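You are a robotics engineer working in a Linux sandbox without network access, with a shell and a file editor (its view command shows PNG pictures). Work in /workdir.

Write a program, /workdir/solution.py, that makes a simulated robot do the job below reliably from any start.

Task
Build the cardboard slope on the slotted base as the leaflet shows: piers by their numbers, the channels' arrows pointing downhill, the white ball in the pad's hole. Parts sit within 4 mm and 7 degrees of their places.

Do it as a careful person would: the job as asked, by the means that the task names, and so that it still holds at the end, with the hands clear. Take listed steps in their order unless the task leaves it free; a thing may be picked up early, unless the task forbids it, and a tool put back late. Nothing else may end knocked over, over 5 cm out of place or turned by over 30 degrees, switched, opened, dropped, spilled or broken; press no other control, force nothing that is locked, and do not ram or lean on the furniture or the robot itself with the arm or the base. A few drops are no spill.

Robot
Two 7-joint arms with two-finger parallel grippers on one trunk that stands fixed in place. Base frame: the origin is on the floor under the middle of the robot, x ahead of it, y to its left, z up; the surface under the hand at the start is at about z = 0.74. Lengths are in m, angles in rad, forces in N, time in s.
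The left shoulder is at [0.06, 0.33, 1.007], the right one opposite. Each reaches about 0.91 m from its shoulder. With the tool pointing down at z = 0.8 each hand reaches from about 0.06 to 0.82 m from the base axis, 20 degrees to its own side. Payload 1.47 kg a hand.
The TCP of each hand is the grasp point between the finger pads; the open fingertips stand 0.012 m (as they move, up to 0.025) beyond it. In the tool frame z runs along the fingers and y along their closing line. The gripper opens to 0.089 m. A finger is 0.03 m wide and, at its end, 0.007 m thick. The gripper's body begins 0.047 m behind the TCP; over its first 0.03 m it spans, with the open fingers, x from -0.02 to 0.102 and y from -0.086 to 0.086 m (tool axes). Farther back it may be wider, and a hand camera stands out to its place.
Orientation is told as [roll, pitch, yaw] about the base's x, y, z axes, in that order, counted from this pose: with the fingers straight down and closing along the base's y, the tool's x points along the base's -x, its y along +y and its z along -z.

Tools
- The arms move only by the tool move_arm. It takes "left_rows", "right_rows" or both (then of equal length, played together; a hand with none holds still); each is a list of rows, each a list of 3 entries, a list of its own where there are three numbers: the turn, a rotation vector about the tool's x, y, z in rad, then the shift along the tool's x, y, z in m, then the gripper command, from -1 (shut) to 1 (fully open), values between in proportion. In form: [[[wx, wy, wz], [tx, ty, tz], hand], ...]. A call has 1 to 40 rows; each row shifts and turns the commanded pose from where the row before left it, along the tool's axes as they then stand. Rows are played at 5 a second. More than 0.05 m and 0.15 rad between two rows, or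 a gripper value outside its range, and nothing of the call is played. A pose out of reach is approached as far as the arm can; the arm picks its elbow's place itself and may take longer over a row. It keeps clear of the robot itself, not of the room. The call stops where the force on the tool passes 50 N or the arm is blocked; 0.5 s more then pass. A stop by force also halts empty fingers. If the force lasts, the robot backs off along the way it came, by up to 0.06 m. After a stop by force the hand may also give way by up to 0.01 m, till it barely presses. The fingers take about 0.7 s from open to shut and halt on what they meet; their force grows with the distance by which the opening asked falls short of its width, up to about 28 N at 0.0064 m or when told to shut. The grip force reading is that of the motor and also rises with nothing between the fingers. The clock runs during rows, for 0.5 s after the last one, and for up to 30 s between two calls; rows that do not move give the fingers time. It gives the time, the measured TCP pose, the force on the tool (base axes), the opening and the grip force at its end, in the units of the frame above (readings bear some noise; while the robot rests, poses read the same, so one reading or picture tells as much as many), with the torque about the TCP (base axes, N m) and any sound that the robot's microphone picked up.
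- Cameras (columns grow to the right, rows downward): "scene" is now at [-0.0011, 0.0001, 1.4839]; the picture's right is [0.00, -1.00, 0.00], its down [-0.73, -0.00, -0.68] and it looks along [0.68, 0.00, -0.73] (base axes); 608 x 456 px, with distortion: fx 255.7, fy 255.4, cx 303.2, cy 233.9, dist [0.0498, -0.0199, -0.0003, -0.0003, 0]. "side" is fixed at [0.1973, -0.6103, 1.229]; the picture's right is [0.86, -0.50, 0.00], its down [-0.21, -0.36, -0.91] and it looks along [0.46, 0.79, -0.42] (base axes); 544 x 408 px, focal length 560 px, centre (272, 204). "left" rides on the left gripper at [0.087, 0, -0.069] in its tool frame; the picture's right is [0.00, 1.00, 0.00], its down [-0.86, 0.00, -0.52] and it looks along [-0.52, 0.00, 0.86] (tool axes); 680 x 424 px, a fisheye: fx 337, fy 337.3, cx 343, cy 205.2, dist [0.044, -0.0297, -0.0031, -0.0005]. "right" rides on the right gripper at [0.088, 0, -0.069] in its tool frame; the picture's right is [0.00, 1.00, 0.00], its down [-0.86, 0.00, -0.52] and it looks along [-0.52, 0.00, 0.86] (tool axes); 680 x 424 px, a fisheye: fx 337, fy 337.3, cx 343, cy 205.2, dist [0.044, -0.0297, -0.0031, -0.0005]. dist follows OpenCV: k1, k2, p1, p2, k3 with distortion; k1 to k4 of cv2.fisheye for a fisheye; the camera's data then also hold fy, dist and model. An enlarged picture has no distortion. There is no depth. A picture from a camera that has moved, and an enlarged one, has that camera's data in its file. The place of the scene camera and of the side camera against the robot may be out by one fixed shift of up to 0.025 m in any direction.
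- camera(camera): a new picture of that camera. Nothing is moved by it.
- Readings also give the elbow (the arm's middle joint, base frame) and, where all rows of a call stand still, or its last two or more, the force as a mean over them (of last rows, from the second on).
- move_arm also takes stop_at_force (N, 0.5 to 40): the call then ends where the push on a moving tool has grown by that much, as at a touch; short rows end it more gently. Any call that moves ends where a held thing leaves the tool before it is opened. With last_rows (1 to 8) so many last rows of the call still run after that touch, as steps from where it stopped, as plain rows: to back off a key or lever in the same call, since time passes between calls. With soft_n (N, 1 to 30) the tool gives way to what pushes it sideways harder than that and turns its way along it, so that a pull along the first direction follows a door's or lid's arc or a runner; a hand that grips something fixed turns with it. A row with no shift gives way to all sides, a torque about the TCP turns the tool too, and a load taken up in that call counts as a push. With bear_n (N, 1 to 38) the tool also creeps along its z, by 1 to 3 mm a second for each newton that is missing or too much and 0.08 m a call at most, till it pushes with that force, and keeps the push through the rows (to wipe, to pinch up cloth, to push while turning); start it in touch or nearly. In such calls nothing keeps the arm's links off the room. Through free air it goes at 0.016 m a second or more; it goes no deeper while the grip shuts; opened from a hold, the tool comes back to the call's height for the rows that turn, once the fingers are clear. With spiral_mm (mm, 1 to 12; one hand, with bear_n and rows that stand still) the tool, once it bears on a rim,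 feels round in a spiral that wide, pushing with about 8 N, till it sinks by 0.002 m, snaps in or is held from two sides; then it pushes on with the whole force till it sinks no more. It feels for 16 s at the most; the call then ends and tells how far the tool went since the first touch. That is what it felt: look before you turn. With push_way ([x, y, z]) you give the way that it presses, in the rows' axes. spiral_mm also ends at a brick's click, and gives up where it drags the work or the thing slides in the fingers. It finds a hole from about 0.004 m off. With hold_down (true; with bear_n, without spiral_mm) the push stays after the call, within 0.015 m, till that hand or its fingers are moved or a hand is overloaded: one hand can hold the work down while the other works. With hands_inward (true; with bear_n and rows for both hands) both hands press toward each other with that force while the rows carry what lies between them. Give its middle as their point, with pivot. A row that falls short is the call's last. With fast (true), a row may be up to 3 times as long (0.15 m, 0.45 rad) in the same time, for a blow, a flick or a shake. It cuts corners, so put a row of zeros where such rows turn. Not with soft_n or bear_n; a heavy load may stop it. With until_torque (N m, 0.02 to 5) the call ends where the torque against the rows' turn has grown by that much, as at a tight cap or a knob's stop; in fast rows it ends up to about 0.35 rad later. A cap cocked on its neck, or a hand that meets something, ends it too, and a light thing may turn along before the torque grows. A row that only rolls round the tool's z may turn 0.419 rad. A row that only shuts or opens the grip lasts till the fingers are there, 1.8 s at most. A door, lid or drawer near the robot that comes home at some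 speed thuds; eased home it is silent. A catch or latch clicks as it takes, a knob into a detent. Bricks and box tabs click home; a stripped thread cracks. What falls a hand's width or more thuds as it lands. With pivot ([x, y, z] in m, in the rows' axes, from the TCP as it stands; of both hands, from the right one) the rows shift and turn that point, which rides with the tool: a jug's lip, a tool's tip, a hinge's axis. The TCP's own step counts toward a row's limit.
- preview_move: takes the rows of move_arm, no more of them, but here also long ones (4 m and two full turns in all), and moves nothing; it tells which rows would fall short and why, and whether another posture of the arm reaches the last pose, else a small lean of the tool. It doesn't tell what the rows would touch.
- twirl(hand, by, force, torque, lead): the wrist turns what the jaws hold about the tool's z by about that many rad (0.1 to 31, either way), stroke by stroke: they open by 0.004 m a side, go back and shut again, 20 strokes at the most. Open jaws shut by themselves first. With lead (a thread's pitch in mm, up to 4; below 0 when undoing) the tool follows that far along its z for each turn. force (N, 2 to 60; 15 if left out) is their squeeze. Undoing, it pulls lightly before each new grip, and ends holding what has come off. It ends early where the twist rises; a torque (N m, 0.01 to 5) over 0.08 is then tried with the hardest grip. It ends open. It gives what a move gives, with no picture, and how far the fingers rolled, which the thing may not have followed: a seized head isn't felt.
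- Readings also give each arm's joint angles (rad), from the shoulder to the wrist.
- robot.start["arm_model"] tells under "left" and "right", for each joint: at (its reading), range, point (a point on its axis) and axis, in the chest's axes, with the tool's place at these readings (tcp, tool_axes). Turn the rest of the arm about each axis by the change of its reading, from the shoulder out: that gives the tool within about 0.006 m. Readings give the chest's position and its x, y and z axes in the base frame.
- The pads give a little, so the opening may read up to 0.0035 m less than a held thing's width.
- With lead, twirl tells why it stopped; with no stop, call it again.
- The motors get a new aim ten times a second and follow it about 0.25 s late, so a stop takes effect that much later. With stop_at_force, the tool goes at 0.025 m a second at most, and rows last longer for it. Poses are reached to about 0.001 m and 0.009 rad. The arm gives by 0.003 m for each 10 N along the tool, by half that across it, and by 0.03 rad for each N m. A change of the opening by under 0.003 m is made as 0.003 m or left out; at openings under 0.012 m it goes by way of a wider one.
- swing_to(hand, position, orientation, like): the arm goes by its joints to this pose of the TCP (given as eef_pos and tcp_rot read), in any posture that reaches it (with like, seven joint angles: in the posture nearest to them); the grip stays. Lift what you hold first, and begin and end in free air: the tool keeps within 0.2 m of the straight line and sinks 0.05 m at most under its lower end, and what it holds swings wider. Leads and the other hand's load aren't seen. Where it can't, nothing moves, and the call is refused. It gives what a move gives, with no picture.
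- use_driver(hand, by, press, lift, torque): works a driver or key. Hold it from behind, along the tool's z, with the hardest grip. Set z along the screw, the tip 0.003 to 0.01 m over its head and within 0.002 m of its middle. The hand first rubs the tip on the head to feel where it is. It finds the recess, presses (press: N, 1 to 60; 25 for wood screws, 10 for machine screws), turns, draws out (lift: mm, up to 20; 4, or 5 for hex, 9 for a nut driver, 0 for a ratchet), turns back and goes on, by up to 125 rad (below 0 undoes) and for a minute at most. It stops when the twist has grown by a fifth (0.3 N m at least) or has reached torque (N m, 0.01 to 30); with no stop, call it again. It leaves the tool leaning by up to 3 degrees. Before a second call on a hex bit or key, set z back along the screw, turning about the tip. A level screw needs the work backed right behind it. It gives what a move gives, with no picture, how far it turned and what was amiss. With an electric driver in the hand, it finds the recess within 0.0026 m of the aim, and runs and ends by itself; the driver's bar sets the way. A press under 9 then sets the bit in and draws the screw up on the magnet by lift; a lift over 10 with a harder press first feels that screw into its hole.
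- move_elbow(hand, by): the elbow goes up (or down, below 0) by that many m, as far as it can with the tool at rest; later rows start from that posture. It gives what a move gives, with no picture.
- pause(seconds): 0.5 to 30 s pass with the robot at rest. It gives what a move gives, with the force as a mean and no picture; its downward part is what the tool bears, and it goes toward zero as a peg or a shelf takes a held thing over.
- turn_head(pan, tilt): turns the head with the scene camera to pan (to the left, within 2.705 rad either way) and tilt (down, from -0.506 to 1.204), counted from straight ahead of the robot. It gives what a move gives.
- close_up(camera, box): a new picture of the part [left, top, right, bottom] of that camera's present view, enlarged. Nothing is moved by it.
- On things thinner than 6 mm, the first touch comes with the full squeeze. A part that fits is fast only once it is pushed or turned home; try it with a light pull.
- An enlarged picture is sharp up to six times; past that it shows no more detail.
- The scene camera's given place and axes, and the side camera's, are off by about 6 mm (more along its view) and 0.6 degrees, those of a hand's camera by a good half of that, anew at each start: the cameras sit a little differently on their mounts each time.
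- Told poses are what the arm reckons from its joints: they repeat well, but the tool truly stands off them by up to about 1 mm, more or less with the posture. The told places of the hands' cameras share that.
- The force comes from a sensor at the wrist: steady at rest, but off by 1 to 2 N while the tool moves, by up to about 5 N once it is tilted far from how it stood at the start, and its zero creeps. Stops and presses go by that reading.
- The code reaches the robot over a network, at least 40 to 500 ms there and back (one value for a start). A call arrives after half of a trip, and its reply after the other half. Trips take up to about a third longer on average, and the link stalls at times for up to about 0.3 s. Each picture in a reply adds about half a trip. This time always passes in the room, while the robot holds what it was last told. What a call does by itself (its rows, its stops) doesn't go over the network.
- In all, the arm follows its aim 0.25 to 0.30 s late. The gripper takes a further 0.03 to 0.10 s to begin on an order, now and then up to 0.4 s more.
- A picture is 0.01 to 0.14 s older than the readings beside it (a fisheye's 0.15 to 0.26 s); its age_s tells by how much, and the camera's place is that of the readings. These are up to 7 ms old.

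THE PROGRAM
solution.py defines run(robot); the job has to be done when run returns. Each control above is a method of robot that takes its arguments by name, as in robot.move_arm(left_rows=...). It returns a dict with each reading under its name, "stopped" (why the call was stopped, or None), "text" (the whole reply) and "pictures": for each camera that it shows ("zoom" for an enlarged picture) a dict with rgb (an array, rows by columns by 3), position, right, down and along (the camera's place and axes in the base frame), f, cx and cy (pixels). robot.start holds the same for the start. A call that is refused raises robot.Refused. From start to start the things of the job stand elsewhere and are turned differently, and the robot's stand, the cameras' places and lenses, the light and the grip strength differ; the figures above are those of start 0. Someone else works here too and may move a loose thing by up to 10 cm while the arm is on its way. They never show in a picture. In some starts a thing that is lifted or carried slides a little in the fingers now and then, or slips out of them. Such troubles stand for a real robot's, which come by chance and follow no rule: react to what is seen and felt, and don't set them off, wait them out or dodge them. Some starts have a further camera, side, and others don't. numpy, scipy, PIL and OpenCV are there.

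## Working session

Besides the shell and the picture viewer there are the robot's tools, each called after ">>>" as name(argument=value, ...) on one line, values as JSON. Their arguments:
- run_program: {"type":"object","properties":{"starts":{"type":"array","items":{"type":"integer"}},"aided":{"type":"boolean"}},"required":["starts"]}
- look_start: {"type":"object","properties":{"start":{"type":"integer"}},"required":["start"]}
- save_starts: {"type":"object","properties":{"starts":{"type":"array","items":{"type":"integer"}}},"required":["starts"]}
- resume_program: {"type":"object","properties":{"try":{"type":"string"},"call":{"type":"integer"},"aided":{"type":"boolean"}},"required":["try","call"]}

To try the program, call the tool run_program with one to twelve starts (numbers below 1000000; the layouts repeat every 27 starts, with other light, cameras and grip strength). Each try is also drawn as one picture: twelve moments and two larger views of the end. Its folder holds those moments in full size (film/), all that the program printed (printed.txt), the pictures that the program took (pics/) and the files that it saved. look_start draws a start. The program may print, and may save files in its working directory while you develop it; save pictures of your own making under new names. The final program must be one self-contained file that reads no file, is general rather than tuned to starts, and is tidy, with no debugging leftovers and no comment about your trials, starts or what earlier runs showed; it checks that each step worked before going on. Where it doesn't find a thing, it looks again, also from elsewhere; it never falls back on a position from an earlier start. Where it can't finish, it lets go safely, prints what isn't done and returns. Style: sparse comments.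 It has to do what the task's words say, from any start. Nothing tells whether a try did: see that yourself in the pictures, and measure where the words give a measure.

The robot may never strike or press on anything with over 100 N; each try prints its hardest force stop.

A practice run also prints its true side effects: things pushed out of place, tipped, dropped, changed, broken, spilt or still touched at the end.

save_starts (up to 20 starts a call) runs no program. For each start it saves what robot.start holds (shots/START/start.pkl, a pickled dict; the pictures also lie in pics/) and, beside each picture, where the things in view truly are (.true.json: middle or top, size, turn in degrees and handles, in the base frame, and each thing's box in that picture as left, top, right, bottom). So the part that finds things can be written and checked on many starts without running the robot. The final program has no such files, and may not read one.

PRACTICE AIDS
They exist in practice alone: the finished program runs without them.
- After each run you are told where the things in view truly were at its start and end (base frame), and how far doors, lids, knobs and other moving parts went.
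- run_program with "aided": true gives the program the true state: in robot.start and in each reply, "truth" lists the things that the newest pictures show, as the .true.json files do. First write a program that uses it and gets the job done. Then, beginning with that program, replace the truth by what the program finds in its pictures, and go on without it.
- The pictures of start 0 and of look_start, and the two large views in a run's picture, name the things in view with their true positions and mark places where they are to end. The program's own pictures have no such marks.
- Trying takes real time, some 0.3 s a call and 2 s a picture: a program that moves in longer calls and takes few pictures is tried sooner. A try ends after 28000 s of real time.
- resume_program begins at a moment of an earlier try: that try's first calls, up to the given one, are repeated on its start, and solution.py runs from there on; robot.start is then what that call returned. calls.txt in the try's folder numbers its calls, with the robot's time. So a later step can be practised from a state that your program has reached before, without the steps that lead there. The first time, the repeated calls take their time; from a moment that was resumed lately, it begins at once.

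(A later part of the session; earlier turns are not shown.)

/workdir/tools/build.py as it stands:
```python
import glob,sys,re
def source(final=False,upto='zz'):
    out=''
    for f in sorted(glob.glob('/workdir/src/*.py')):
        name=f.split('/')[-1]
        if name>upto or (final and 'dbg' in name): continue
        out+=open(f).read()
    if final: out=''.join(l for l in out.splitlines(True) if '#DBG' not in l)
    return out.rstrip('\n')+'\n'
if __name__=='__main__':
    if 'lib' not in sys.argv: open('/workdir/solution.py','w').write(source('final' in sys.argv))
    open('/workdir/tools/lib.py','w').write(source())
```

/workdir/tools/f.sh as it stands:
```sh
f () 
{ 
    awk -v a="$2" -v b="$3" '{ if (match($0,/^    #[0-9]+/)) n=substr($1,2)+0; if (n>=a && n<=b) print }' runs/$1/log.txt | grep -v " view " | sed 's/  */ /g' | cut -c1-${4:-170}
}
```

```bash
cd /workdir && python tools/brief.py 027; python tools/brief.py 028; python tools/brief.py 029; source tools/f.sh; f 027_start16 14 44 150; echo; f 029_start19 10 36 150; grep -h "holder fit" runs/025_start19/log.txt | tail -4
```

```text
027_start16: [ NOTE resume 025_s16:61] {f002 0.95 e1 t90 z743} P3:L60>t {f008 0.94 e2 t90 z743} P3:L54>t P3:R20 #81 535s
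028_start22: [ NOTE resume 025_s22:19] {f002 0.96 e1 t90 z784} P1:L57>t {f008 0.97 e1 t90 z743} P1:L20 #64 264s
029_start19: [ NOTE resume 025_s19:73] {f002 0.93 e2 t90 z766} P4:L59>t {f008 0.98 e1 t90 z743} P4:R22 #68 558s
 #14 398s l [ 559.9 219.5 1050.4] y-90.0 l[-0.2 0.2] w88.3/0 F[ 0.2 0.1 -0.1] e0.31 J[ 0.3 0.1 -0.1 1.7 0. 1.4 1.8] 
 #15 399s l [ 559.9 219.2 1050. ] y-90.1 l[-0.2 0.2] w88.3/0 F[0. 0.4 0. ] e0.31 J[ 0.3 0.1 -0.1 1.7 0. 1.4 1.8] 
 #16 407s l [706.7 158.8 882.6] y30.2 l[ 0.4 -0.2] w0.0/21 F[0.1 0. 0. ] e0.31 J[ 0. 0.8 0.4 1.1 -0.3 1.2 -2.2] 
 confirm pier 3 0.92 [-0.6 1.1 -0. ] [-0.1 0.1 0.2] vs truth [-0.2 1.8 0.6]
 #18 412s l [706.8 160.2 780.7] y30.4 l[ 0.4 -0.1] w0.0/21 F[0.2 0. 0. ] e0.31 J[ 0. 0.9 0.4 1.2 -0.4 1. -2.2] {'stop_at_force': 6} 
 confirm pier 3 0.9 [-0.7 -0.6 -0.2] [0.3 0.1 0.1] vs truth [-0.2 1.1 1.2]
 #20 414s l [705.8 158.7 780.1] y29.6 l[0.3 0.5] w0.0/21 F[-0.1 0.1 0.1] e0.31 J[ 0. 1. 0.4 1.2 -0.4 1.1 -2.2] 
 #21 416s l [706.7 158.7 770. ] y29.7 l[0.3 0.5] w0.0/22 F[-0.3 0.4 1.3] e0.31 J[ 0. 1. 0.4 1.2 -0.4 1. -2.2] {'stop_at_force': 5} stopped in row 5 (l
 #22 417s l [705.6 159.4 771.1] y29.6 l[0.4 0.4] w0.0/21 F[ 0. 0.1 -0.3] e0.31 J[ 0. 1. 0.4 1.2 -0.4 1. -2.2] 
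 at grip [0.1 0.5 0.7] [-0.2 0.1 0.2] stopped in row 5 (left hand): the force on the tool changed by as much as was asked; the commanded pose now lies
 #23 420s l [682.2 115. 770. ] y29.6 l[0.4 0.3] w0.0/21 F[0.6 1.6 3.8] e0.29 J[ 0.1 0.9 0.4 1.3 -0.4 1. -2.1] {'bear_n': 4} 
FIND pier 3 [681. 115. 743.]
 #24 422s l [681.4 114.9 890.7] y29.6 l[0.3 0.3] w0.0/21 F[-0.1 -0.2 -0.5] e0.29 J[ 0.1 0.8 0.5 1.2 -0.3 1.2 -2.1] 
 #25 424s r [ 550.3 -179.8 1050. ] y89.7 l[14.8 -0.2] w88.8/0 F[ 0.2 -0.1 0.1] e-0.32 J[ 0.3 0.1 -0.1 1.8 0.3 1.3 1.7] 
 #26 426s l [ 549.3 201.1 1078.5] y4.9 l[-0.5 -5. ] w88.3/0 F[0. 0. 0.1] e0.32 J[-0.3 0. 0.6 1.7 -0. 1.3 -2.8] 
 #28 428s r [ 549.1 -263.8 1050.1] y89.8 l[15. -0.2] w88.8/0 F[ 0. 0. -0.3] e-0.33 J[ 0.2 0. -0.2 1.8 0.3 1.3 1.5] 
NOTE unwind left [-0.3 0.02 0.58 1.72 -0.03 1.32 -2.77]
 #29 429s l [ 549.2 201.5 1077.7] y5.0 l[-0.1 -0.4] w88.3/0 F[ 0. 0.1 -0.1] e0.32 J[-0.3 0.1 0.6 1.6 -0.1 1.4 -2.8] 
 #30 431s l [ 550.3 200.3 1079.4] y5.0 l[-0.2 0.2] w88.3/0 F[0. 0. 0.] e0.32 J[ 0. 0.1 0.3 1.6 -0. 1.4 -2.8] 
 #31 433s l [624.6 99.3 970.7] y15.9 l[0.5 0.1] w88.3/0 F[-0.2 -0.2 0.3] e0.28 J[ 0.2 0.5 0.3 1.4 -0.1 1.3 -2.4] 
 #33 436s l [660.6 56.3 970.5] y90.2 l[ 0.4 -0.3] w88.3/0 F[ 0.4 0.2 -0.2] e0.24 J[ 0.4 0.7 0.1 1. -0.1 1.4 -1.1] 
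 #35 442s l [659.9 176.3 970.3] y-89.7 l[ 0.3 -0.1] w88.3/0 F[ 0.4 0.1 -0.1] e0.24 J[ 0.6 0.6 -0.5 1.3 0.3 1.3 1.7] 
 fallen pier 3 0.94 [660.8 116.8 745.4] [-161.6 -88.5 -3. ] vs truth [ 0.2 -0.1 1.7] {'centre': [0.69, 0.125, 0.743], 'yaw': -165.0, 'tilt': 90, 'foot
== pier 3 left cost 53.8 grip [20.2 0. 25.5] [ 0. -90. 0.] open 62 to table [ 448.9 -100.4 743. ] [-90. -90. 0.]
 #37 451s r [ 549.2 -449.6 1050. ] y89.8 l[15. -0.2] w88.8/0 F[ 0.1 -0.3 -0.2] e-0.35 J[-0.1 0.2 -0.3 1.6 0.3 1.5 1.1] 
 #38 452s l [659.9 176. 970.5] y-89.9 l[ 0.3 -0.1] w88.3/0 F[-0.1 -0.1 -0.2] e0.24 J[ 0.6 0.6 -0.5 1.3 0.3 1.3 1.7] 
 #39 455s l [686. 124.8 882.1] y-164.6 l[-0. -0.4] w62.3/0 F[-0.4 0. -0.4] e0.24 J[ 0.4 0.7 -0.2 1.2 0.1 1.2 0.5] 
 confirm pier 3 0.96 [ 0.7 0.2 -0.4] [ 0.1 0.2 -0. ] vs truth [-0.1 -0.4 0.8]
 #41 461s l [686.2 125.5 776. ] y-164.5 l[-0. -0.4] w62.3/0 F[-0.1 -0.2 -0.1] e0.23 J[ 0.4 0.9 -0.2 1.3 0.2 1. 0.5] {'stop_at_force': 6} 
 confirm pier 3 0.97 [ 0.7 -0.3 -0. ] [-0.1 0.2 -0. ] vs truth [-0.2 -0.2 1.7]
 #43 462s l [685.3 123.2 776.4] y-164.5 l[-0. -0.4] w62.3/0 F[ 0. 0.3 -0.3] e0.23 J[ 0.4 0.9 -0.2 1.3 0.2 1. 0.5] 
 #44 464s l [685.7 123.3 760.3] y-164.0 l[ 0.1 -0.5] w62.3/0 F[ 0.1 -0.5 2.2] e0.23 J[ 0.4 0.9 -0.2 1.3 0.2 0.9 0.5] {'stop_at_force': 5} 

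 #11 421s l [657.1 150.3 970.3] y-90.1 l[-0. -0.1] w88.8/0 F[-0.7 0.1 -0.2] e0.22 J[ 0.7 0.6 -0.7 1.3 0.4 1.4 1.7] 
 fallen pier 4 0.93 [634. 91.5 766.2] [-89.9 -0.2 -94.1] vs truth [-0.6 -2.1 0.2] {'centre': [0.657, 0.092, 0.766], 'yaw': -94.0, 'tilt': 90, 'foot_to
== pier 4 left cost 59.4 grip [ 0. -34.8 25. ] [-90. -90. 0.] open 18 to table [470.1 28. 761.8] [-90. -40. 90.]
 #13 429s r [ 549.9 -352.2 1050.4] y90.0 l[15.2 0. ] w88.8/0 F[ 0.1 -0.3 0.4] e-0.34 J[ 0.2 0.1 -0.4 1.7 0.3 1.4 1.3] 
NOTE unwind left [ 0.73 0.63 -0.66 1.28 0.38 1.35 1.66]
 #14 431s l [ 560.2 150. 1049.1] y-90.1 l[ 0.1 -0.2] w88.8/0 F[-0.7 0. -0.5] e0.26 J[ 1. 0.2 -0.7 1.6 0.2 1.4 1.8] 
 #15 432s l [ 560.1 150.1 1050.2] y-90.1 l[ 0.2 -0. ] w88.8/0 F[-0.6 0. -0.5] e0.29 J[ 0.4 0.2 -0.1 1.6 0. 1.4 1.9] 
 #16 434s l [ 560.1 150. 1049.8] y-90.1 l[0.2 0.1] w88.8/0 F[-0.5 0.1 -0.5] e0.29 J[ 0.4 0.2 -0.1 1.6 0. 1.4 1.9] 
 #17 437s l [658.6 88.4 880.2] y176.0 l[-0.2 -0.2] w17.7/0 F[-1.2 -0.6 -0.3] e0.26 J[ 0.3 0.7 0.1 1.3 -0.1 1.1 0.4] 
 confirm pier 4 0.92 [ 0.5 -0.1 0.2] [-0. -0.1 -0. ] vs truth [-0.4 -2.6 0.1]
 #19 441s l [658.6 89.2 824.1] y176.0 l[-0.4 0. ] w17.7/0 F[-0.9 0.2 -0.1] e0.26 J[ 0.3 0.7 0.1 1.4 -0.1 1. 0.4] {'stop_at_force': 6} 
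 confirm pier 4 0.91 [-0.9 -0.1 0.6] [0. 0.2 0.1] vs truth [ 0.3 -1.8 0.2]
 #21 443s l [659.8 90.2 825.7] y176.1 l[-0.4 0. ] w17.7/0 F[-0.7 0.2 -0.2] e0.26 J[ 0.3 0.8 0.1 1.4 -0.1 1. 0.4] 
 #22 445s l [659.4 89.8 801. ] y176.0 l[-0.4 0. ] w17.7/0 F[-0.8 0.1 -0.3] e0.25 J[ 0.3 0.8 0.1 1.4 -0.1 1. 0.4] {'stop_at_force': 5} 
 at grip [-0.3 0.2 -0. ] [-0.5 -0. -0.2] 
 #23 447s l [659.4 89.8 801.3] y176.0 l[-0.4 0. ] w6.0/21 F[-0.7 0.1 -0.1] e0.25 J[ 0.3 0.8 0.1 1.4 -0.1 1. 0.4] 
 #24 449s l [659.9 89.8 819.1] y176.0 l[-0.4 0. ] w6.0/22 F[-0.6 0.1 -0.3] e0.26 J[ 0.3 0.8 0.1 1.4 -0.1 1. 0.4] 
 #25 457s l [445.5 4.5 814.3] y0.2 l[40. 0.2] w6.0/21 F[-0.9 -0.3 -0.3] e0.19 J[ 0.5 0.8 0.5 1.4 -0.7 1.7 -1.9] 
 #26 460s l [445.6 5. 788.4] y0.2 l[40.1 0.3] w6.0/22 F[-0.4 0.2 -0.4] e0.18 J[ 0.5 0.9 0.5 1.5 -0.7 1.6 -1.9] {'stop_at_force': 4} stopped in row 11 
 #27 462s l [445.5 4.8 788.4] y0.2 l[40. 0.3] w15.9/0 F[-0.6 0.2 -0.7] e0.18 J[ 0.5 0.9 0.5 1.5 -0.7 1.6 -1.9] 
 #28 464s l [445.4 -24.5 823.2] y0.2 l[40. 0.3] w15.9/0 F[-0.3 0. -0.8] e0.17 J[ 0.6 0.9 0.5 1.3 -0.7 1.7 -1.9] 
FIND pier 4 [448. 28. 762.]
 #29 466s l [444.8 -23.3 896.5] y0.1 l[39.8 0.2] w15.9/0 F[-0.8 -0.1 -0.7] e0.17 J[ 0.6 0.8 0.5 1.2 -0.7 1.9 -2. ] 
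 #30 467s r [ 550.1 -229.7 1050.5] y90.0 l[15.1 0. ] w88.8/0 F[0.2 0. 0.2] e-0.32 J[ 0.3 0. -0.2 1.8 0.3 1.3 1.6] 
 #31 470s l [ 440. 150. 1079.2] y-5.4 l[-0.3 -5.1] w88.8/0 F[-0.1 -0.4 -0.5] e0.31 J[-0. -0.3 0.4 2. 0.1 1.3 -2.9] 
 #33 480s l [ 481.8 340. 1049.2] y-90.1 l[-15.2 -0.1] w88.8/0 F[-0.4 0.1 0.1] e0.30 J[-0.8 -0.2 0.6 2. 0.4 1.4 1.2] 
 #34 489s r [439.6 20.6 971.1] y7.6 l[0.2 0. ] w88.8/0 F[-0.7 -0.3 0.3] e-0.27 J[ 0.5 0.2 0.2 1.8 -0. 1.1 -2.5] 
 #36 493s r [448. 88. 971.6] y-90.4 l[ 0.1 -0. ] w88.8/0 F[ 0.1 -0.2 0.3] e-0.22 J[ 0.8 0.3 0. 1.6 -0. 1.2 -0.7] 
  holder fit 0.99 vs truth [-1.5 -3.3 -0. ]
  holder fit 0.99 vs truth [-1.9 -3.2 -0. ]
  holder fit 0.97 vs truth [-0.6 -2.8 -0. ]
  holder fit 0.99 vs truth [-0.9 -2.8 -0. ]
```

>>> resume_program(try="025_start21", call=428, aided=true)

```text
start 21: the program ran to its end; ended at 1058 s after 70 calls; force stops 0; side effects: none; picture: runs/030_start21/film.png
truly, at the start (base frame, m): card pier middle [0.686, 0.031, 0.798], turned -103.0 degrees; card pier middle [0.714, 0.148, 0.79], turned -103.0 degrees; card pier middle [0.677, -0.008, 0.776], turned -103.0 degrees; card pier middle [0.704, 0.109, 0.769], turned -103.0 degrees; card backstop middle [0.695, 0.07, 0.776], turned -103.0 degrees; card channel middle [0.658, -0.219, 0.749], turned -75.0 degrees; card channel middle [0.743, -0.214, 0.749], turned -77.0 degrees; target pad middle [0.601, -0.387, 0.748], turned -131.0 degrees; white ball middle [0.864, -0.337, 0.749], turned 109.0 degrees; pier holder middle [0.695, 0.07, 0.749], turned -103.0 degrees; metal spacer middle [0.576, -0.498, 0.76], turned -90.0 degrees
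truly, at the end (base frame, m): card pier middle [0.559, 0.1, 0.798], turned -90.0 degrees; card pier middle [0.559, -0.01, 0.79], turned -90.0 degrees; card pier middle [0.559, -0.06, 0.776], turned -90.0 degrees; card pier middle [0.704, 0.108, 0.769], turned -103.0 degrees; card backstop middle [0.559, -0.255, 0.776], turned -90.0 degrees; card channel middle [0.559, 0.045, 0.836], turned -90.0 degrees; card channel middle [0.56, -0.116, 0.791], turned -90.0 degrees; target pad middle [0.558, -0.218, 0.766], turned -90.0 degrees; white ball middle [0.864, -0.337, 0.749], turned 109.0 degrees; metal spacer middle [0.576, -0.498, 0.76], turned -90.0 degrees; metal spacer middle [0.624, -0.498, 0.76], turned -90.0 degrees; orange ball middle [0.532, -0.522, 0.755], turned 90.0 degrees; metal spacer middle [0.576, -0.546, 0.76], turned -90.0 degrees; metal spacer middle [0.624, -0.546, 0.76], turned -90.0 degrees; orange ball middle [0.532, -0.57, 0.755], turned 90.0 degrees; metal spacer middle [0.576, -0.594, 0.76], turned -90.0 degrees
The slope is built.
```

>>> resume_program(try="022_start9", call=360, aided=true)

```text
start 9: the program ran to its end; ended at 922 s after 96 calls; force stops 0; side effects: none; picture: runs/031_start9/film.png
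truly, at the start (base frame, m): card pier middle [0.675, 0.196, 0.798], turned -110.0 degrees; card pier middle [0.716, 0.309, 0.79], turned -110.0 degrees; card pier middle [0.662, 0.159, 0.776], turned -110.0 degrees; card pier middle [0.703, 0.272, 0.769], turned -110.0 degrees; card backstop middle [0.689, 0.234, 0.776], turned -110.0 degrees; card channel middle [0.646, -0.029, 0.749], turned -93.0 degrees; card channel middle [0.721, -0.019, 0.749], turned -83.0 degrees; target pad middle [0.601, -0.172, 0.748], turned 135.0 degrees; white ball middle [0.763, -0.226, 0.749], turned -73.0 degrees; metal spacer middle [0.576, -0.298, 0.76], turned -90.0 degrees; orange ball middle [0.532, -0.322, 0.755], turned 90.0 degrees; metal spacer middle [0.624, -0.298, 0.76], turned -90.0 degrees; metal spacer middle [0.576, -0.346, 0.76], turned -90.0 degrees; orange ball middle [0.532, -0.37, 0.755], turned 90.0 degrees; ball rest middle [0.724, -0.165, 0.745], turned -90.0 degrees; metal spacer middle [0.624, -0.346, 0.76], turned -90.0 degrees
truly, at the end (base frame, m): card pier middle [0.559, 0.3, 0.798], turned 90.0 degrees; card pier middle [0.559, 0.19, 0.79], turned -90.0 degrees; card pier middle [0.559, 0.14, 0.776], turned -90.0 degrees; card pier middle [0.559, 0.029, 0.769], turned -90.0 degrees; card backstop middle [0.559, -0.055, 0.776], turned 90.0 degrees; card channel middle [0.558, 0.083, 0.793], turned -89.0 degrees; card channel middle [0.559, 0.243, 0.836], turned -90.0 degrees; target pad middle [0.559, -0.019, 0.766], turned -180.0 degrees; white ball middle [0.763, -0.226, 0.749], turned -73.0 degrees; metal spacer middle [0.576, -0.298, 0.76], turned -90.0 degrees; metal spacer middle [0.624, -0.298, 0.76], turned -90.0 degrees; orange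 ball middle [0.532, -0.322, 0.755], turned 90.0 degrees; metal spacer middle [0.576, -0.346, 0.76], turned -90.0 degrees; metal spacer middle [0.624, -0.346, 0.76], turned -90.0 degrees; orange ball middle [0.532, -0.37, 0.755], turned 90.0 degrees; metal spacer middle [0.576, -0.394, 0.76], turned -90.0 degrees
Trying again: the fingers missed the upper channel
Trying again: the upper channel slipped from the fingers
The slope is built.
```

>>> resume_program(try="025_start22", call=271, aided=true)

```text
start 22: the program ran to its end; ended at 789 s after 72 calls; force stops 0; side effects: none; picture: runs/032_start22/film.png
truly, at the start (base frame, m): card pier middle [0.7, 0.2, 0.798], turned -81.0 degrees; card pier middle [0.681, 0.318, 0.79], turned -81.0 degrees; card pier middle [0.706, 0.16, 0.776], turned -81.0 degrees; card pier middle [0.687, 0.279, 0.769], turned -81.0 degrees; card backstop middle [0.694, 0.239, 0.776], turned -81.0 degrees; card channel middle [0.65, -0.008, 0.749], turned 77.0 degrees; card channel middle [0.721, -0.13, 0.749], turned -92.0 degrees; target pad middle [0.514, -0.216, 0.748], turned -83.0 degrees; white ball middle [0.833, -0.27, 0.749], turned -70.0 degrees; metal spacer middle [0.576, -0.398, 0.76], turned -90.0 degrees; orange ball middle [0.532, -0.422, 0.755], turned 90.0 degrees; metal spacer middle [0.624, -0.398, 0.76], turned -90.0 degrees; ball rest middle [0.724, -0.265, 0.745], turned -90.0 degrees; metal spacer middle [0.576, -0.446, 0.76], turned -90.0 degrees; orange ball middle [0.532, -0.47, 0.755], turned 90.0 degrees; metal spacer middle [0.624, -0.446, 0.76], turned -90.0 degrees
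truly, at the end (base frame, m): card pier middle [0.687, 0.202, 0.784], turned -86.0 degrees; card pier middle [0.559, 0.09, 0.79], turned 90.0 degrees; card pier middle [0.559, 0.04, 0.776], turned -90.0 degrees; card pier middle [0.559, -0.07, 0.769], turned 90.0 degrees; card backstop middle [0.694, 0.239, 0.776], turned -81.0 degrees; card channel middle [0.65, -0.008, 0.749], turned 77.0 degrees; card channel middle [0.721, -0.13, 0.749], turned -92.0 degrees; target pad middle [0.514, -0.216, 0.748], turned -83.0 degrees; white ball middle [0.833, -0.27, 0.749], turned -70.0 degrees; metal spacer middle [0.576, -0.398, 0.76], turned -90.0 degrees; metal spacer middle [0.624, -0.398, 0.76], turned -90.0 degrees; orange ball middle [0.532, -0.422, 0.755], turned 90.0 degrees; metal spacer middle [0.576, -0.446, 0.76], turned -90.0 degrees; metal spacer middle [0.624, -0.446, 0.76], turned -90.0 degrees; orange ball middle [0.532, -0.47, 0.755], turned 90.0 degrees; metal spacer middle [0.576, -0.494, 0.76], turned -90.0 degrees
The slope is built.
```

```bash
cd /workdir && python tools/brief.py 030; python tools/brief.py 031; python tools/brief.py 032
```

```text
030_start21: [ NOTE resume 025_s21:149] {f003 0.98 e1 t90 z755} up:L36>t up:R #63 1057s
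031_start9: [ NOTE resume 022_s9:115] {f003 0.99 e1 t138 z757} up:R67>t [#24 missed] {f014 0.99 e1 t138 z757} up:L67>t [#56 slip] [#60 NOTE tilt 45 2 559 29 769] up:L #89 920s
032_start22: [ NOTE resume 025_s22:92] {f002 0.98 e0 t180 z763} P4:L60>t {f008 0.95 e1 t90 z743} P4:R22 [#52 NOTE tilt 45 2 557 -69 784] [#60 NOTE tilt 45 0 559 -70 769] #65 786s
```

```bash
cd /workdir && python tools/build.py && wc -l solution.py src/*.py
```

```text
  1889 solution.py
   109 src/a_geom.py
   216 src/b_shapes.py
   209 src/c_vision.py
   278 src/c_wfind.py
   120 src/d_dbg.py
   210 src/e_arm.py
   207 src/f_plan.py
   121 src/g_scene.py
   419 src/z_main.py
  3778 total
```

```bash
cd /workdir && cat src/z_main.py
```

```text
CRUISE = TABLE + 0.128
OUTLOOKS = (("right", 0.55, -0.2), ("left", 0.55, 0.2), ("right", 0.6, -0.38), ("right", 0.44, -0.1), ("left", 0.44, 0.15),
            ("right", 0.44, -0.42))


def outlook(arm, x, y):
    """A pose from which the hand's camera has a wide view of the table."""
    return pose((x, y, 1.08), attitude(azimuth(arm.hand, (x, y)) + arm.side * 20 * DEG, (0, -5 * DEG)))


class Builder:
    def __init__(self, robot):
        self.rig = Rig(robot)
        self.left, self.right = self.rig.arms
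        self.scene = Scene()
        self.bases = {}

    def arm(self, hand):
        return self.left if hand == "left" else self.right

    def partner(self, arm):
        return self.left if arm is self.right else self.right

    # Getting about

    def raised(self, arm, frame):
        low = min(lowest(frame @ own, boxes) for own, boxes in arm.load())
        return within_reach(arm.hand, shifted(frame, UP * max(CRUISE - low, 0)))

    def travel(self, arm, goal):
        """Goes up, over and down to the goal, by a way that is clear of what stands on the table."""
        obstacles, load = self.scene.obstacles(arm.part), arm.load()

        def clearance(frames):
            return min(obstacles.gaps(frame @ own, boxes, 0.02).min() for frame in frames for own, boxes in load)

        up, over = self.raised(arm, arm.aim), self.raised(arm, goal)
        needed = min(0.015, clearance([up, over]) - 2 * MM)
        for pulls in sorted(itertools.product((0, 0.05, 0.12), repeat=2), key=sum):
            way = [up] + [shifted(frame, (-pull, 0, 0)) for frame, pull in zip((up, over), pulls)] + [over, goal]
            if clearance(path(arm.hand, way[1], way[2], 0.02, 0.15)) >= needed:
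                break
        arm.go(*(frame for before, frame in zip([arm.aim] + way, way) if not np.allclose(before, frame, atol=1e-4)))

    def unwind(self, arm):
        """Takes an empty hand high up and sets its arm straight, if the elbow has wandered."""
        if abs(arm.reading("joint angles")[2]) > 0.55:
            log("NOTE unwind", arm.hand, arm.reading("joint angles"))  #DBG
            place = np.clip(arm.aim[:3, 3], (0.5, -0.6, 1.05), (0.56, 0.34, 1.1))
            self.travel(arm, within_reach(arm.hand, pose(place, attitude(yaw_and_lean(arm.aim[:3, :3])[0]))))
            arm.swing(arm.aim, arm.reading("joint angles")[6])

    def park(self, arm, *places):
        """Puts an idle hand on its own side of these places, with its camera turned to them."""
        wanted = max(arm.side * place[1] for place in places) + 0.38
        y = np.clip(wanted, 0.1, 0.34 if arm is self.left else 0.56)
        x = np.clip(0.55 - (wanted - y), 0.44, 0.55)
        goal = pose((x, arm.side * y, 1.05), attitude(-arm.side * 90 * DEG, (-arm.side * 15 * DEG, 0)))
        self.open_up(arm)
        self.unwind(arm)
        if np.abs(difference(arm.aim, goal)).max() > 0.04:
            self.travel(arm, goal)

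    def open_up(self, arm):
        """Takes an empty hand up and opens it, so that its camera has a free view."""
        if arm.opening < WIDEST:
            arm.go(self.raised(arm, arm.aim))
            arm.opening = WIDEST

    # Finding things

    def survey(self):
        scene = self.scene
        if resume(self): return  #DBG
        for arm in (self.right, self.left):
            arm.step(UP * max(1.1 - arm.aim[2, 3], 0))
        for arm in (self.right, self.left):
            arm.swing(outlook(arm, 0.55, 0.2 * arm.side), -2.8)
        views = {arm: arm.look() for arm in self.rig.arms}
        for name, arm in (("base", self.left), ("leaflet 1", self.right), ("leaflet 2", self.right), ("holder", self.left)):
            if not self.spot(arm, scene[name], views[arm]):
                self.find(scene[name])
        self.calibrate(self.right, views[self.right])
        self.travel(self.right, outlook(self.right, 0.55, -0.2))
        views[self.right] = self.right.look()
        for name in ("pad", "lower channel", "upper channel", "ball"):
            self.spot(self.right, scene[name], views[self.right])
        self.calibrate(self.left, views[self.left])
        self.read_holder()
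        for name in ("pad", "lower channel", "upper channel", "ball"):
            if not scene[name].known:
                self.find(scene[name])
        scene.clutter = clutter_map(views.values(), scene.others())

    def calibrate(self, arm, first):
        """Learns how the camera sits on its mount, from the base as it looks at several turns of the wrist."""
        base = self.scene["base"]
        self.park(self.partner(arm), base.middle)
        for height in (0.95, 0.98, 0.93):
            views, arm.lens.frame = [first], np.eye(4)
            for yaw, aside in ((90, 0), (180, 0.08), (270, 0.16)):
                spot = (*base.middle[:2] + (0, aside * arm.side), height)
                self.travel(arm, within_reach(arm.hand, pose(spot, attitude(arm.side * yaw * DEG))))
                views.append(arm.look())
            fit_mount(views, base)
            if base.fit > 0.85:
                break
        if base.fit < 0.6:
            raise Stuck("the base can't be measured")
        self.bases[arm] = base.frame
        log("calibrated", arm.hand, round(base.fit, 2), fmt(base.frame), "lens", fmd(difference(np.eye(4), arm.lens.frame)))  #DBG

    def read_holder(self):
        """Tells the cards in the holder apart, from above both of its ends."""
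        scene, arm, views = self.scene, self.left, []
        holder = scene["holder"]
        for along in (-0.06, 0.06):
            x, y, z = carry(holder.frame, (along, 0, 0.2))
            self.travel(arm, within_reach(arm.hand, pose((x - 0.1, min(y, 0.36), z), attitude(np.pi, (0, -25 * DEG)))))
            views.append(arm.look(holder.middle + UP * 0.04, 0.13))
        holder.frame = flat(*holder.frame[:2, 3], yaw_of(holder.frame))
        fit(views, [holder], {holder: ON_TABLE, views[1]: POSE_PLAY}, scene.others(), (12, 8, 5) + FINE)
        for card in sort_cards(views, holder):
            scene[card.name].put(card)
        free = {holder: play((3, 3, 0), (0, 0, 2)), views[1]: POSE_PLAY}
        fit(views, [holder] + scene.riders(holder), free, scene.others(), FINE)
        log("holder", round(holder.fit, 2), fmt(holder.frame), versus(holder), [c.name[-1] + " %.2f" % c.fit for c in scene.riders(holder)])  #DBG

    def spot(self, arm, thing, view):
        """Looks for a thing in a wide picture; a part is confirmed by a close look."""
        for found in self.scene.seek(thing, view):
            log("seek", thing.name, round(found.fit, 2), fmt(found.frame))  #DBG
            if thing.name in ORDER:
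                close = self.confirm(arm, found)
                if not found.known or thing.shape is BALL and (found.fit < 0.7 or not looks_white(close, found, self.scene.others())):
                    continue
                self.scene.rest(found)
            if thing.shape is HOLDER:
                found.own = max(found.own @ HOLDER.turns, key=lambda frame: frame[:3, 0] @ thing.frame[:3, 0])
            thing.put(found)
            return True
        return False

    def find(self, thing):
        """Searches for a thing from one outlook after another, starting near where it was last."""
        scene, last, visited, best = self.scene, thing.middle, [], thing.at(thing.frame)
        log("FIND", thing.name, np.round(last * 1000))  #DBG
        for hand, x, y in sorted(OUTLOOKS, key=lambda place: np.linalg.norm(last[:2] - (0.12, 0) - place[1:])):
            arm = self.arm(hand)
            self.open_up(arm)
            self.park(self.partner(arm), (x, y))
            self.unwind(arm)
            self.travel(arm, outlook(arm, x, y))
            view = arm.look()
            keep_state("outlook", [view], scene.others(), thing)  #DBG
            if self.spot(arm, thing, view):
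                return
            for point in [last] + stray_spots(view, scene.others(), last)[:2] if thing.shape.tone == RED else []:
                if best.fit < 0.7 and len(visited) < 5 and all(np.linalg.norm((point - seen)[:2]) > 0.06 for seen in visited):
                    visited.append(point)
                    found = self.look_round(thing, point)
                    if found.fit > 0.15 and (found.fit < 0.7 or np.linalg.norm((found.middle - point)[:2]) > 0.07):
                        found = self.look_round(thing, found.middle)
                    best = max(best, found, key=lambda candidate: candidate.fit)
            if best.fit > 0.55:
                break
        if best.fit < 0.35:
            raise Stuck(f"the {thing.name} can't be found")
        scene.rest(best)
        thing.put(best)

    def look_round(self, part, point):
        """Searches from three sides for a cardboard part that may lie anyhow near the point."""
        scene, views = self.scene, []
        base, holder = scene["base"], scene["holder"]
        point = np.r_[point[:2], TABLE + 0.02]
        arm = self.left if point[1] > 0.03 else self.right
        self.park(self.partner(arm), point)
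        self.unwind(arm)
        for yaw in (azimuth(arm.hand, point) + arm.side * 35 * DEG, 90 * DEG * arm.side, 270 * DEG * arm.side):
            place = np.clip(point + 0.06 * attitude(yaw)[:, 0], (0.44, -0.6, 0.97), (0.66, 0.35, 0.97))
            self.travel(arm, within_reach(arm.hand, pose(place, attitude(yaw))))
            views.append(arm.look(point, 0.15))
        base.frame = self.bases.get(arm, base.frame)
        free = {holder: play((8, 8, 0), (0, 0, 5)), **dict.fromkeys(views, POSE_PLAY)}
        fit(views, [base, holder] + scene.riders(base) + scene.riders(holder), free, scene.others())
        keep_state("fallen", views, scene.others(), part, point)  #DBG
        found = search_fallen(views, part, scene.others(), point, [spot.frame for spot in [scene.seat(part)] + scene.slots(part)])
        log("  fallen", part.name, round(found.fit, 2), fmt(found.frame), versus(found, True))  #DBG
        return found

    def confirm(self, arm, part, spans=COARSE):
        """Takes a close look at a part that lies loose or in the holder; it is then known better, or not at all."""
        scene, holder = self.scene, self.scene["holder"]
        before = part.frame  #DBG
        if part.carrier is holder:
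            view = arm.look(part.middle, 0.1)
            free = {holder: play((5, 5, 0), (0, 0, 3)), part: play((0.2, 0.4, 0), (0.2, 0.5, 0.3))}
            fit([view], [holder] + scene.riders(holder), free, scene.others(), spans)
            holder.known = holder.fit > 0.5
            log("  holder fit", round(holder.fit, 2), versus(holder))  #DBG
        else:
            view = arm.look(part.middle, 0.03 + np.linalg.norm(part.shape.high - part.shape.middle))
            level = part.level
            slack = play((5, 5, 0), 0) if part.shape is BALL else table_play(part.frame) if level else play(3, 1)
            refit([view], part, slack, scene.others(), spans)
            part.known = part.fit > (0.5 if part.shape is BALL else 0.7 if level and part.name not in CARDS else 0.4)
        keep_state("confirm", [view], scene.others(), part)  #DBG
        log("  confirm", part.name, round(part.fit, 2), fmd(difference(before, part.frame)), versus(part))  #DBG
        return view

    def inspect(self, arm, part, goal, span):
        """Fits the base or the holder, and the part that is at or over its goal there, to fresh pictures."""
        scene, carrier = self.scene, goal.carrier
        free = {carrier: play((3, 3, 0), (0, 0, 1))}
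        if carrier.shape is BASE:
            carrier.frame, free[carrier] = self.bases[arm], play((1.2, 1.2, 0.5), (0, 0, 0.1))
        before = part.own, carrier.frame  #DBG
        views = [arm.look(goal.middle, 0.1 if part.shape is CHANNEL else 0.08)]
        if part.name in CARDS:
            views.append(self.partner(arm).look(goal.middle, 0.09))
            free[views[1]] = play(2, 0.2)
        keep_state("inspect", views, scene.others(), part)  #DBG
        built = [carrier] + [thing for thing in scene.riders(carrier) if thing is not part]
        fit(views, built, free, scene.others(), (4,) + FINE)
        free[part] = play(3, 0 if part.shape is BALL else 3)
        free.update({scene[name]: play((0.2, 0.3, 0), (0, 0.7, 0)) for name in PIERS_UNDER.get(part.name, ())})
        own = part.own
        fit(views, built + [part], free, scene.others(), (span,) + FINE)
        if part.fit < 0.5 and part is arm.part:
            log("NOTE poor fit in hand", part.name, round(part.fit, 2))  #DBG
            other = part.at(own, arm)
            fit(views, [other], {other: 3 * free[part]}, scene.others(), (16, 11, 7, 5) + FINE)
            if other.fit > part.fit + 0.1:
                part.own, part.fit = other.own, other.fit
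        log("  inspect", part.name, "base %.2f" % carrier.fit, fmd(difference(before[1], carrier.frame)), "part %.2f" % part.fit, fmd(difference(before[0], part.own)), "dev", fmd(part.offset(goal)), versus(part))  #DBG

    # Handling parts

    def aim_at(self, arm, part, spans):
        self.confirm(arm, part, spans)
        if part not in self.scene.others():
            raise Setback(f"the {part.name} isn't where it was")

    def approach(self, arm, part, grip):
        """Brings the fingers to the part, after a look from high up and one from just over it."""
        arm.go(self.raised(arm, arm.aim))
        arm.opening = grip.opening
        self.travel(arm, self.raised(arm, part.frame @ grip.tool))
        self.aim_at(arm, part, COARSE)
        away = way_out(part.frame @ grip.tool)
        top = carry(part.frame, part.shape.corners)[..., 2].max()
        hover = away * (top + 0.008 - lowest(part.frame @ grip.tool, gripper_boxes(grip.opening)))
        arm.go(shifted(part.frame @ grip.tool, hover), shift=0.005, stop_at_force=6)
        self.aim_at(arm, part, FINE)
        arm.settle(shifted(part.frame @ grip.tool, hover), (0, 0, fingertip(grip.opening)))
        feel = 6 * MM * part.lies_flat
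        stopped = arm.step(away * ((part.frame @ grip.tool)[2, 3] - arm.frame[2, 3] - feel), shift=0.003, stop_at_force=5)
        if feel:
            arm.step(UP * MM)
        log("  at grip", fmd(difference(grip.tool, inverse(part.frame) @ arm.frame)), stopped or "")  #DBG

    def pick(self, arm, part, grip):
        self.approach(arm, part, grip)
        miss = difference(grip.tool, inverse(part.frame) @ arm.frame)
        if np.linalg.norm(miss[:3]) < (11 if part.lies_flat else 5) * MM:
            arm.grip(grip.width - 5 * MM)
        if not arm.grips_something or abs(arm.width - grip.width) > 2.8 * MM:
            part.known = False
            arm.grip(grip.opening)
            arm.back_off()
            raise Setback(f"the fingers missed the {part.name}")
        arm.part = part
        part.put(part.at(inverse(nudged(grip.tool, miss * (1, 0, 1, 0, 1, 0))), arm))
        arm.step(UP * 0.018, shift=0.004)

    def slide(self, arm, card, press, spot):
        """Presses on a flat card that is hemmed in, and draws it into the open."""
        self.approach(arm, card, press)
        way = spot.middle - card.middle
        card.put(spot, known=False)
        arm.step(way, shift=0.004, bear_n=4)

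    def insert(self, arm, goal):
        """Lowers the held part into its goal on the base or the holder, lets go and checks that it stays there."""
        part = arm.part
        entry = {CHANNEL: NOTCH, PAD: 5, BALL: 3}.get(part.shape, DECK - SLOT_FLOOR) * MM
        sunk = 1.5 * MM if part.shape is PAD else 3.2 * MM

        def over(height):
            return shifted(goal.frame @ inverse(part.own), UP * (entry + height))

        def proud():
            return part.middle[2] - goal.middle[2]

        maybe_drop(self, arm, over(0.016))  #DBG
        self.travel(arm, over(0.016))
        for _ in range(3):
            self.inspect(arm, part, goal, 7)
            arm.move(over(0.004), shift=0.004, stop_at_force=5)
            self.inspect(arm, part, goal, 3)
            arm.settle(over(0.003), part.own[:3, 3])
            log("  ready", fmd(part.offset(goal)))  #DBG
            arm.step(-UP * (entry + 0.006), shift=0.001, stop_at_force=4)
            log("  down", fmd(part.offset(goal)))  #DBG
            if proud() < sunk:
                break
            if part.shape is not BALL:
                arm.step(UP * 0.0015)
                arm.move(arm.aim, bear_n=7, spiral_mm=3, push_way=(-arm.aim[2, :3]).tolist())
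                log("  SPIRAL", fmd(part.offset(goal)))  #DBG
            self.inspect(arm, part, goal, 5)
            if proud() < sunk:
                break
            arm.step(UP * (entry + 0.012 - proud()), shift=0.004)
        else:
            raise Setback(f"the {part.name} won't go in")
        arm.release(goal)
        self.inspect(arm, part, goal, 4)
        if part.fit < 0.35 or not part.is_at(goal):
            part.known = False
            raise Setback(f"the {part.name} didn't stay in its place")
        part.put(goal)

    def set_down(self, arm, spot, known):
        """Takes the held part over a spot, lowers it till it touches and lets go."""
        try:
            self.travel(arm, shifted(spot.frame @ inverse(arm.part.own), UP * 0.025))
        finally:
            if arm.part:
                with contextlib.suppress(Setback):
                    arm.step(UP * (TABLE - 0.01 - lowest(arm.part.frame, arm.part.shape.boxes)), shift=0.003, stop_at_force=4)
            if arm.part:
                arm.release(spot, known)

    def transfer(self, plan, failed):
        arm, part = self.arm(plan.hand), self.scene[plan.goal.name]
        origin = part.at(part.own, part.carrier)
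        log("==", part.name, plan.hand, "cost %.1f" % plan.cost, "grip", fmt(plan.grip.tool), "open %.0f" % (plan.grip.opening * 1000), "to", getattr(plan.goal.carrier, "name", "table"), fmt(plan.goal.frame))  #DBG
        try:
            self.park(self.partner(arm), part.middle, plan.goal.middle)
            self.unwind(arm)
            if not plan.grip.width:
                self.slide(arm, part, plan.grip, plan.goal)
                return
            self.pick(arm, part, plan.grip)
            if plan.goal.carrier:
                self.insert(arm, plan.goal)
            else:
                self.set_down(arm, plan.goal, known=plan.goal.level)
        except Exception:
            failed[part].append((plan.hand, origin.frame @ plan.grip.tool))
            if arm.part:
                self.set_down(arm, origin, known=False)
            raise

    def withdraw(self):
        for arm in self.rig.arms:
            with contextlib.suppress(Setback):
                self.park(arm, self.scene["base"].middle)

    def review(self, strict):
        """Looks at what is built from both ends. A part that is out of place, or leans, counts as loose again."""
        scene, base = self.scene, self.scene["base"]
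        self.withdraw()
        views = [arm.look(carry(base.frame, (x, 0, 0.05)), 0.13) for arm in self.rig.arms for x in (-0.1, 0.1)]
        fit(views, [base] + scene.riders(base), dict.fromkeys(views, play(3, 0.3)), scene.others())
        keep_state("review", views, scene.others())  #DBG
        for part in scene.riders(base):
            seen = part.at(part.frame)
            fit(views, [seen], {seen: play((3, 3, 1), 0) if part.shape is BALL else play(3, 3)}, scene.others())
            tops = [carry(thing.frame, UP * part.shape.high[2]) for thing in (seen, part)]
            leans = strict and part.name in PIERS and scene.topmost(part) is part and np.linalg.norm(tops[0] - tops[1]) > 4 * MM
            log("NOTE review" if leans or seen.fit < 0.4 or not seen.is_at(part, 4, 6) else "  review", part.name, "%.2f" % seen.fit, fmd(seen.offset(part)), "top %.1f" % (np.linalg.norm(tops[0] - tops[1]) / MM), versus(seen))  #DBG
            if leans or seen.fit < 0.4 or not seen.is_at(part, 4, 6):
                part.put(seen, known=seen.fit > 0.7)

    def build(self):
        scene, failed, turns, reviewed = self.scene, collections.defaultdict(list), collections.Counter(), False
        self.survey()
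        while scene.missing() or not reviewed:
            part = (scene.missing() or [None])[0]
            lost = [other for other in scene.missing() if other not in scene.others()]
            turns[part] += 1
            try:
                if turns[part] > 20:
                    raise Stuck("a step keeps going wrong")
                if part is scene["lower channel"] and turns[part] == 1 and not lost:
                    scene.name_channels()
                if lost:
                    self.find(lost[0].carrier if lost[0].known else lost[0])
                elif not reviewed and (part is None or part.shape is CHANNEL):
                    self.review(strict=turns[part] < 6)
                    reviewed = True
                else:
                    plan = scene.next_plan(failed)
                    if plan is None:
                        raise Stuck(f"there is no way to grip the {part.name}")
                    self.transfer(plan, failed)
                    reviewed = reviewed and part.name == "lower channel"
            except Setback as setback:
                log("SETBACK", getattr(part, "name", ""), setback)  #DBG
                print("Trying again:", setback)
                reviewed = False
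            except Stuck as reason:  #DBG
                log("STUCK", part.name, reason)  #DBG
                GIVEN_UP.append(part.name)  #DBG


def run(robot):
    builder = Builder(robot)
    try:
        builder.build()
    except Exception as reason:
        log("STUCK", reason, __import__("traceback").format_exc())  #DBG
        builder.withdraw()
        print("Not in place:", ", ".join(part.name for part in builder.scene.missing()), "-", reason)
    else:
        print("The slope is built.")
```

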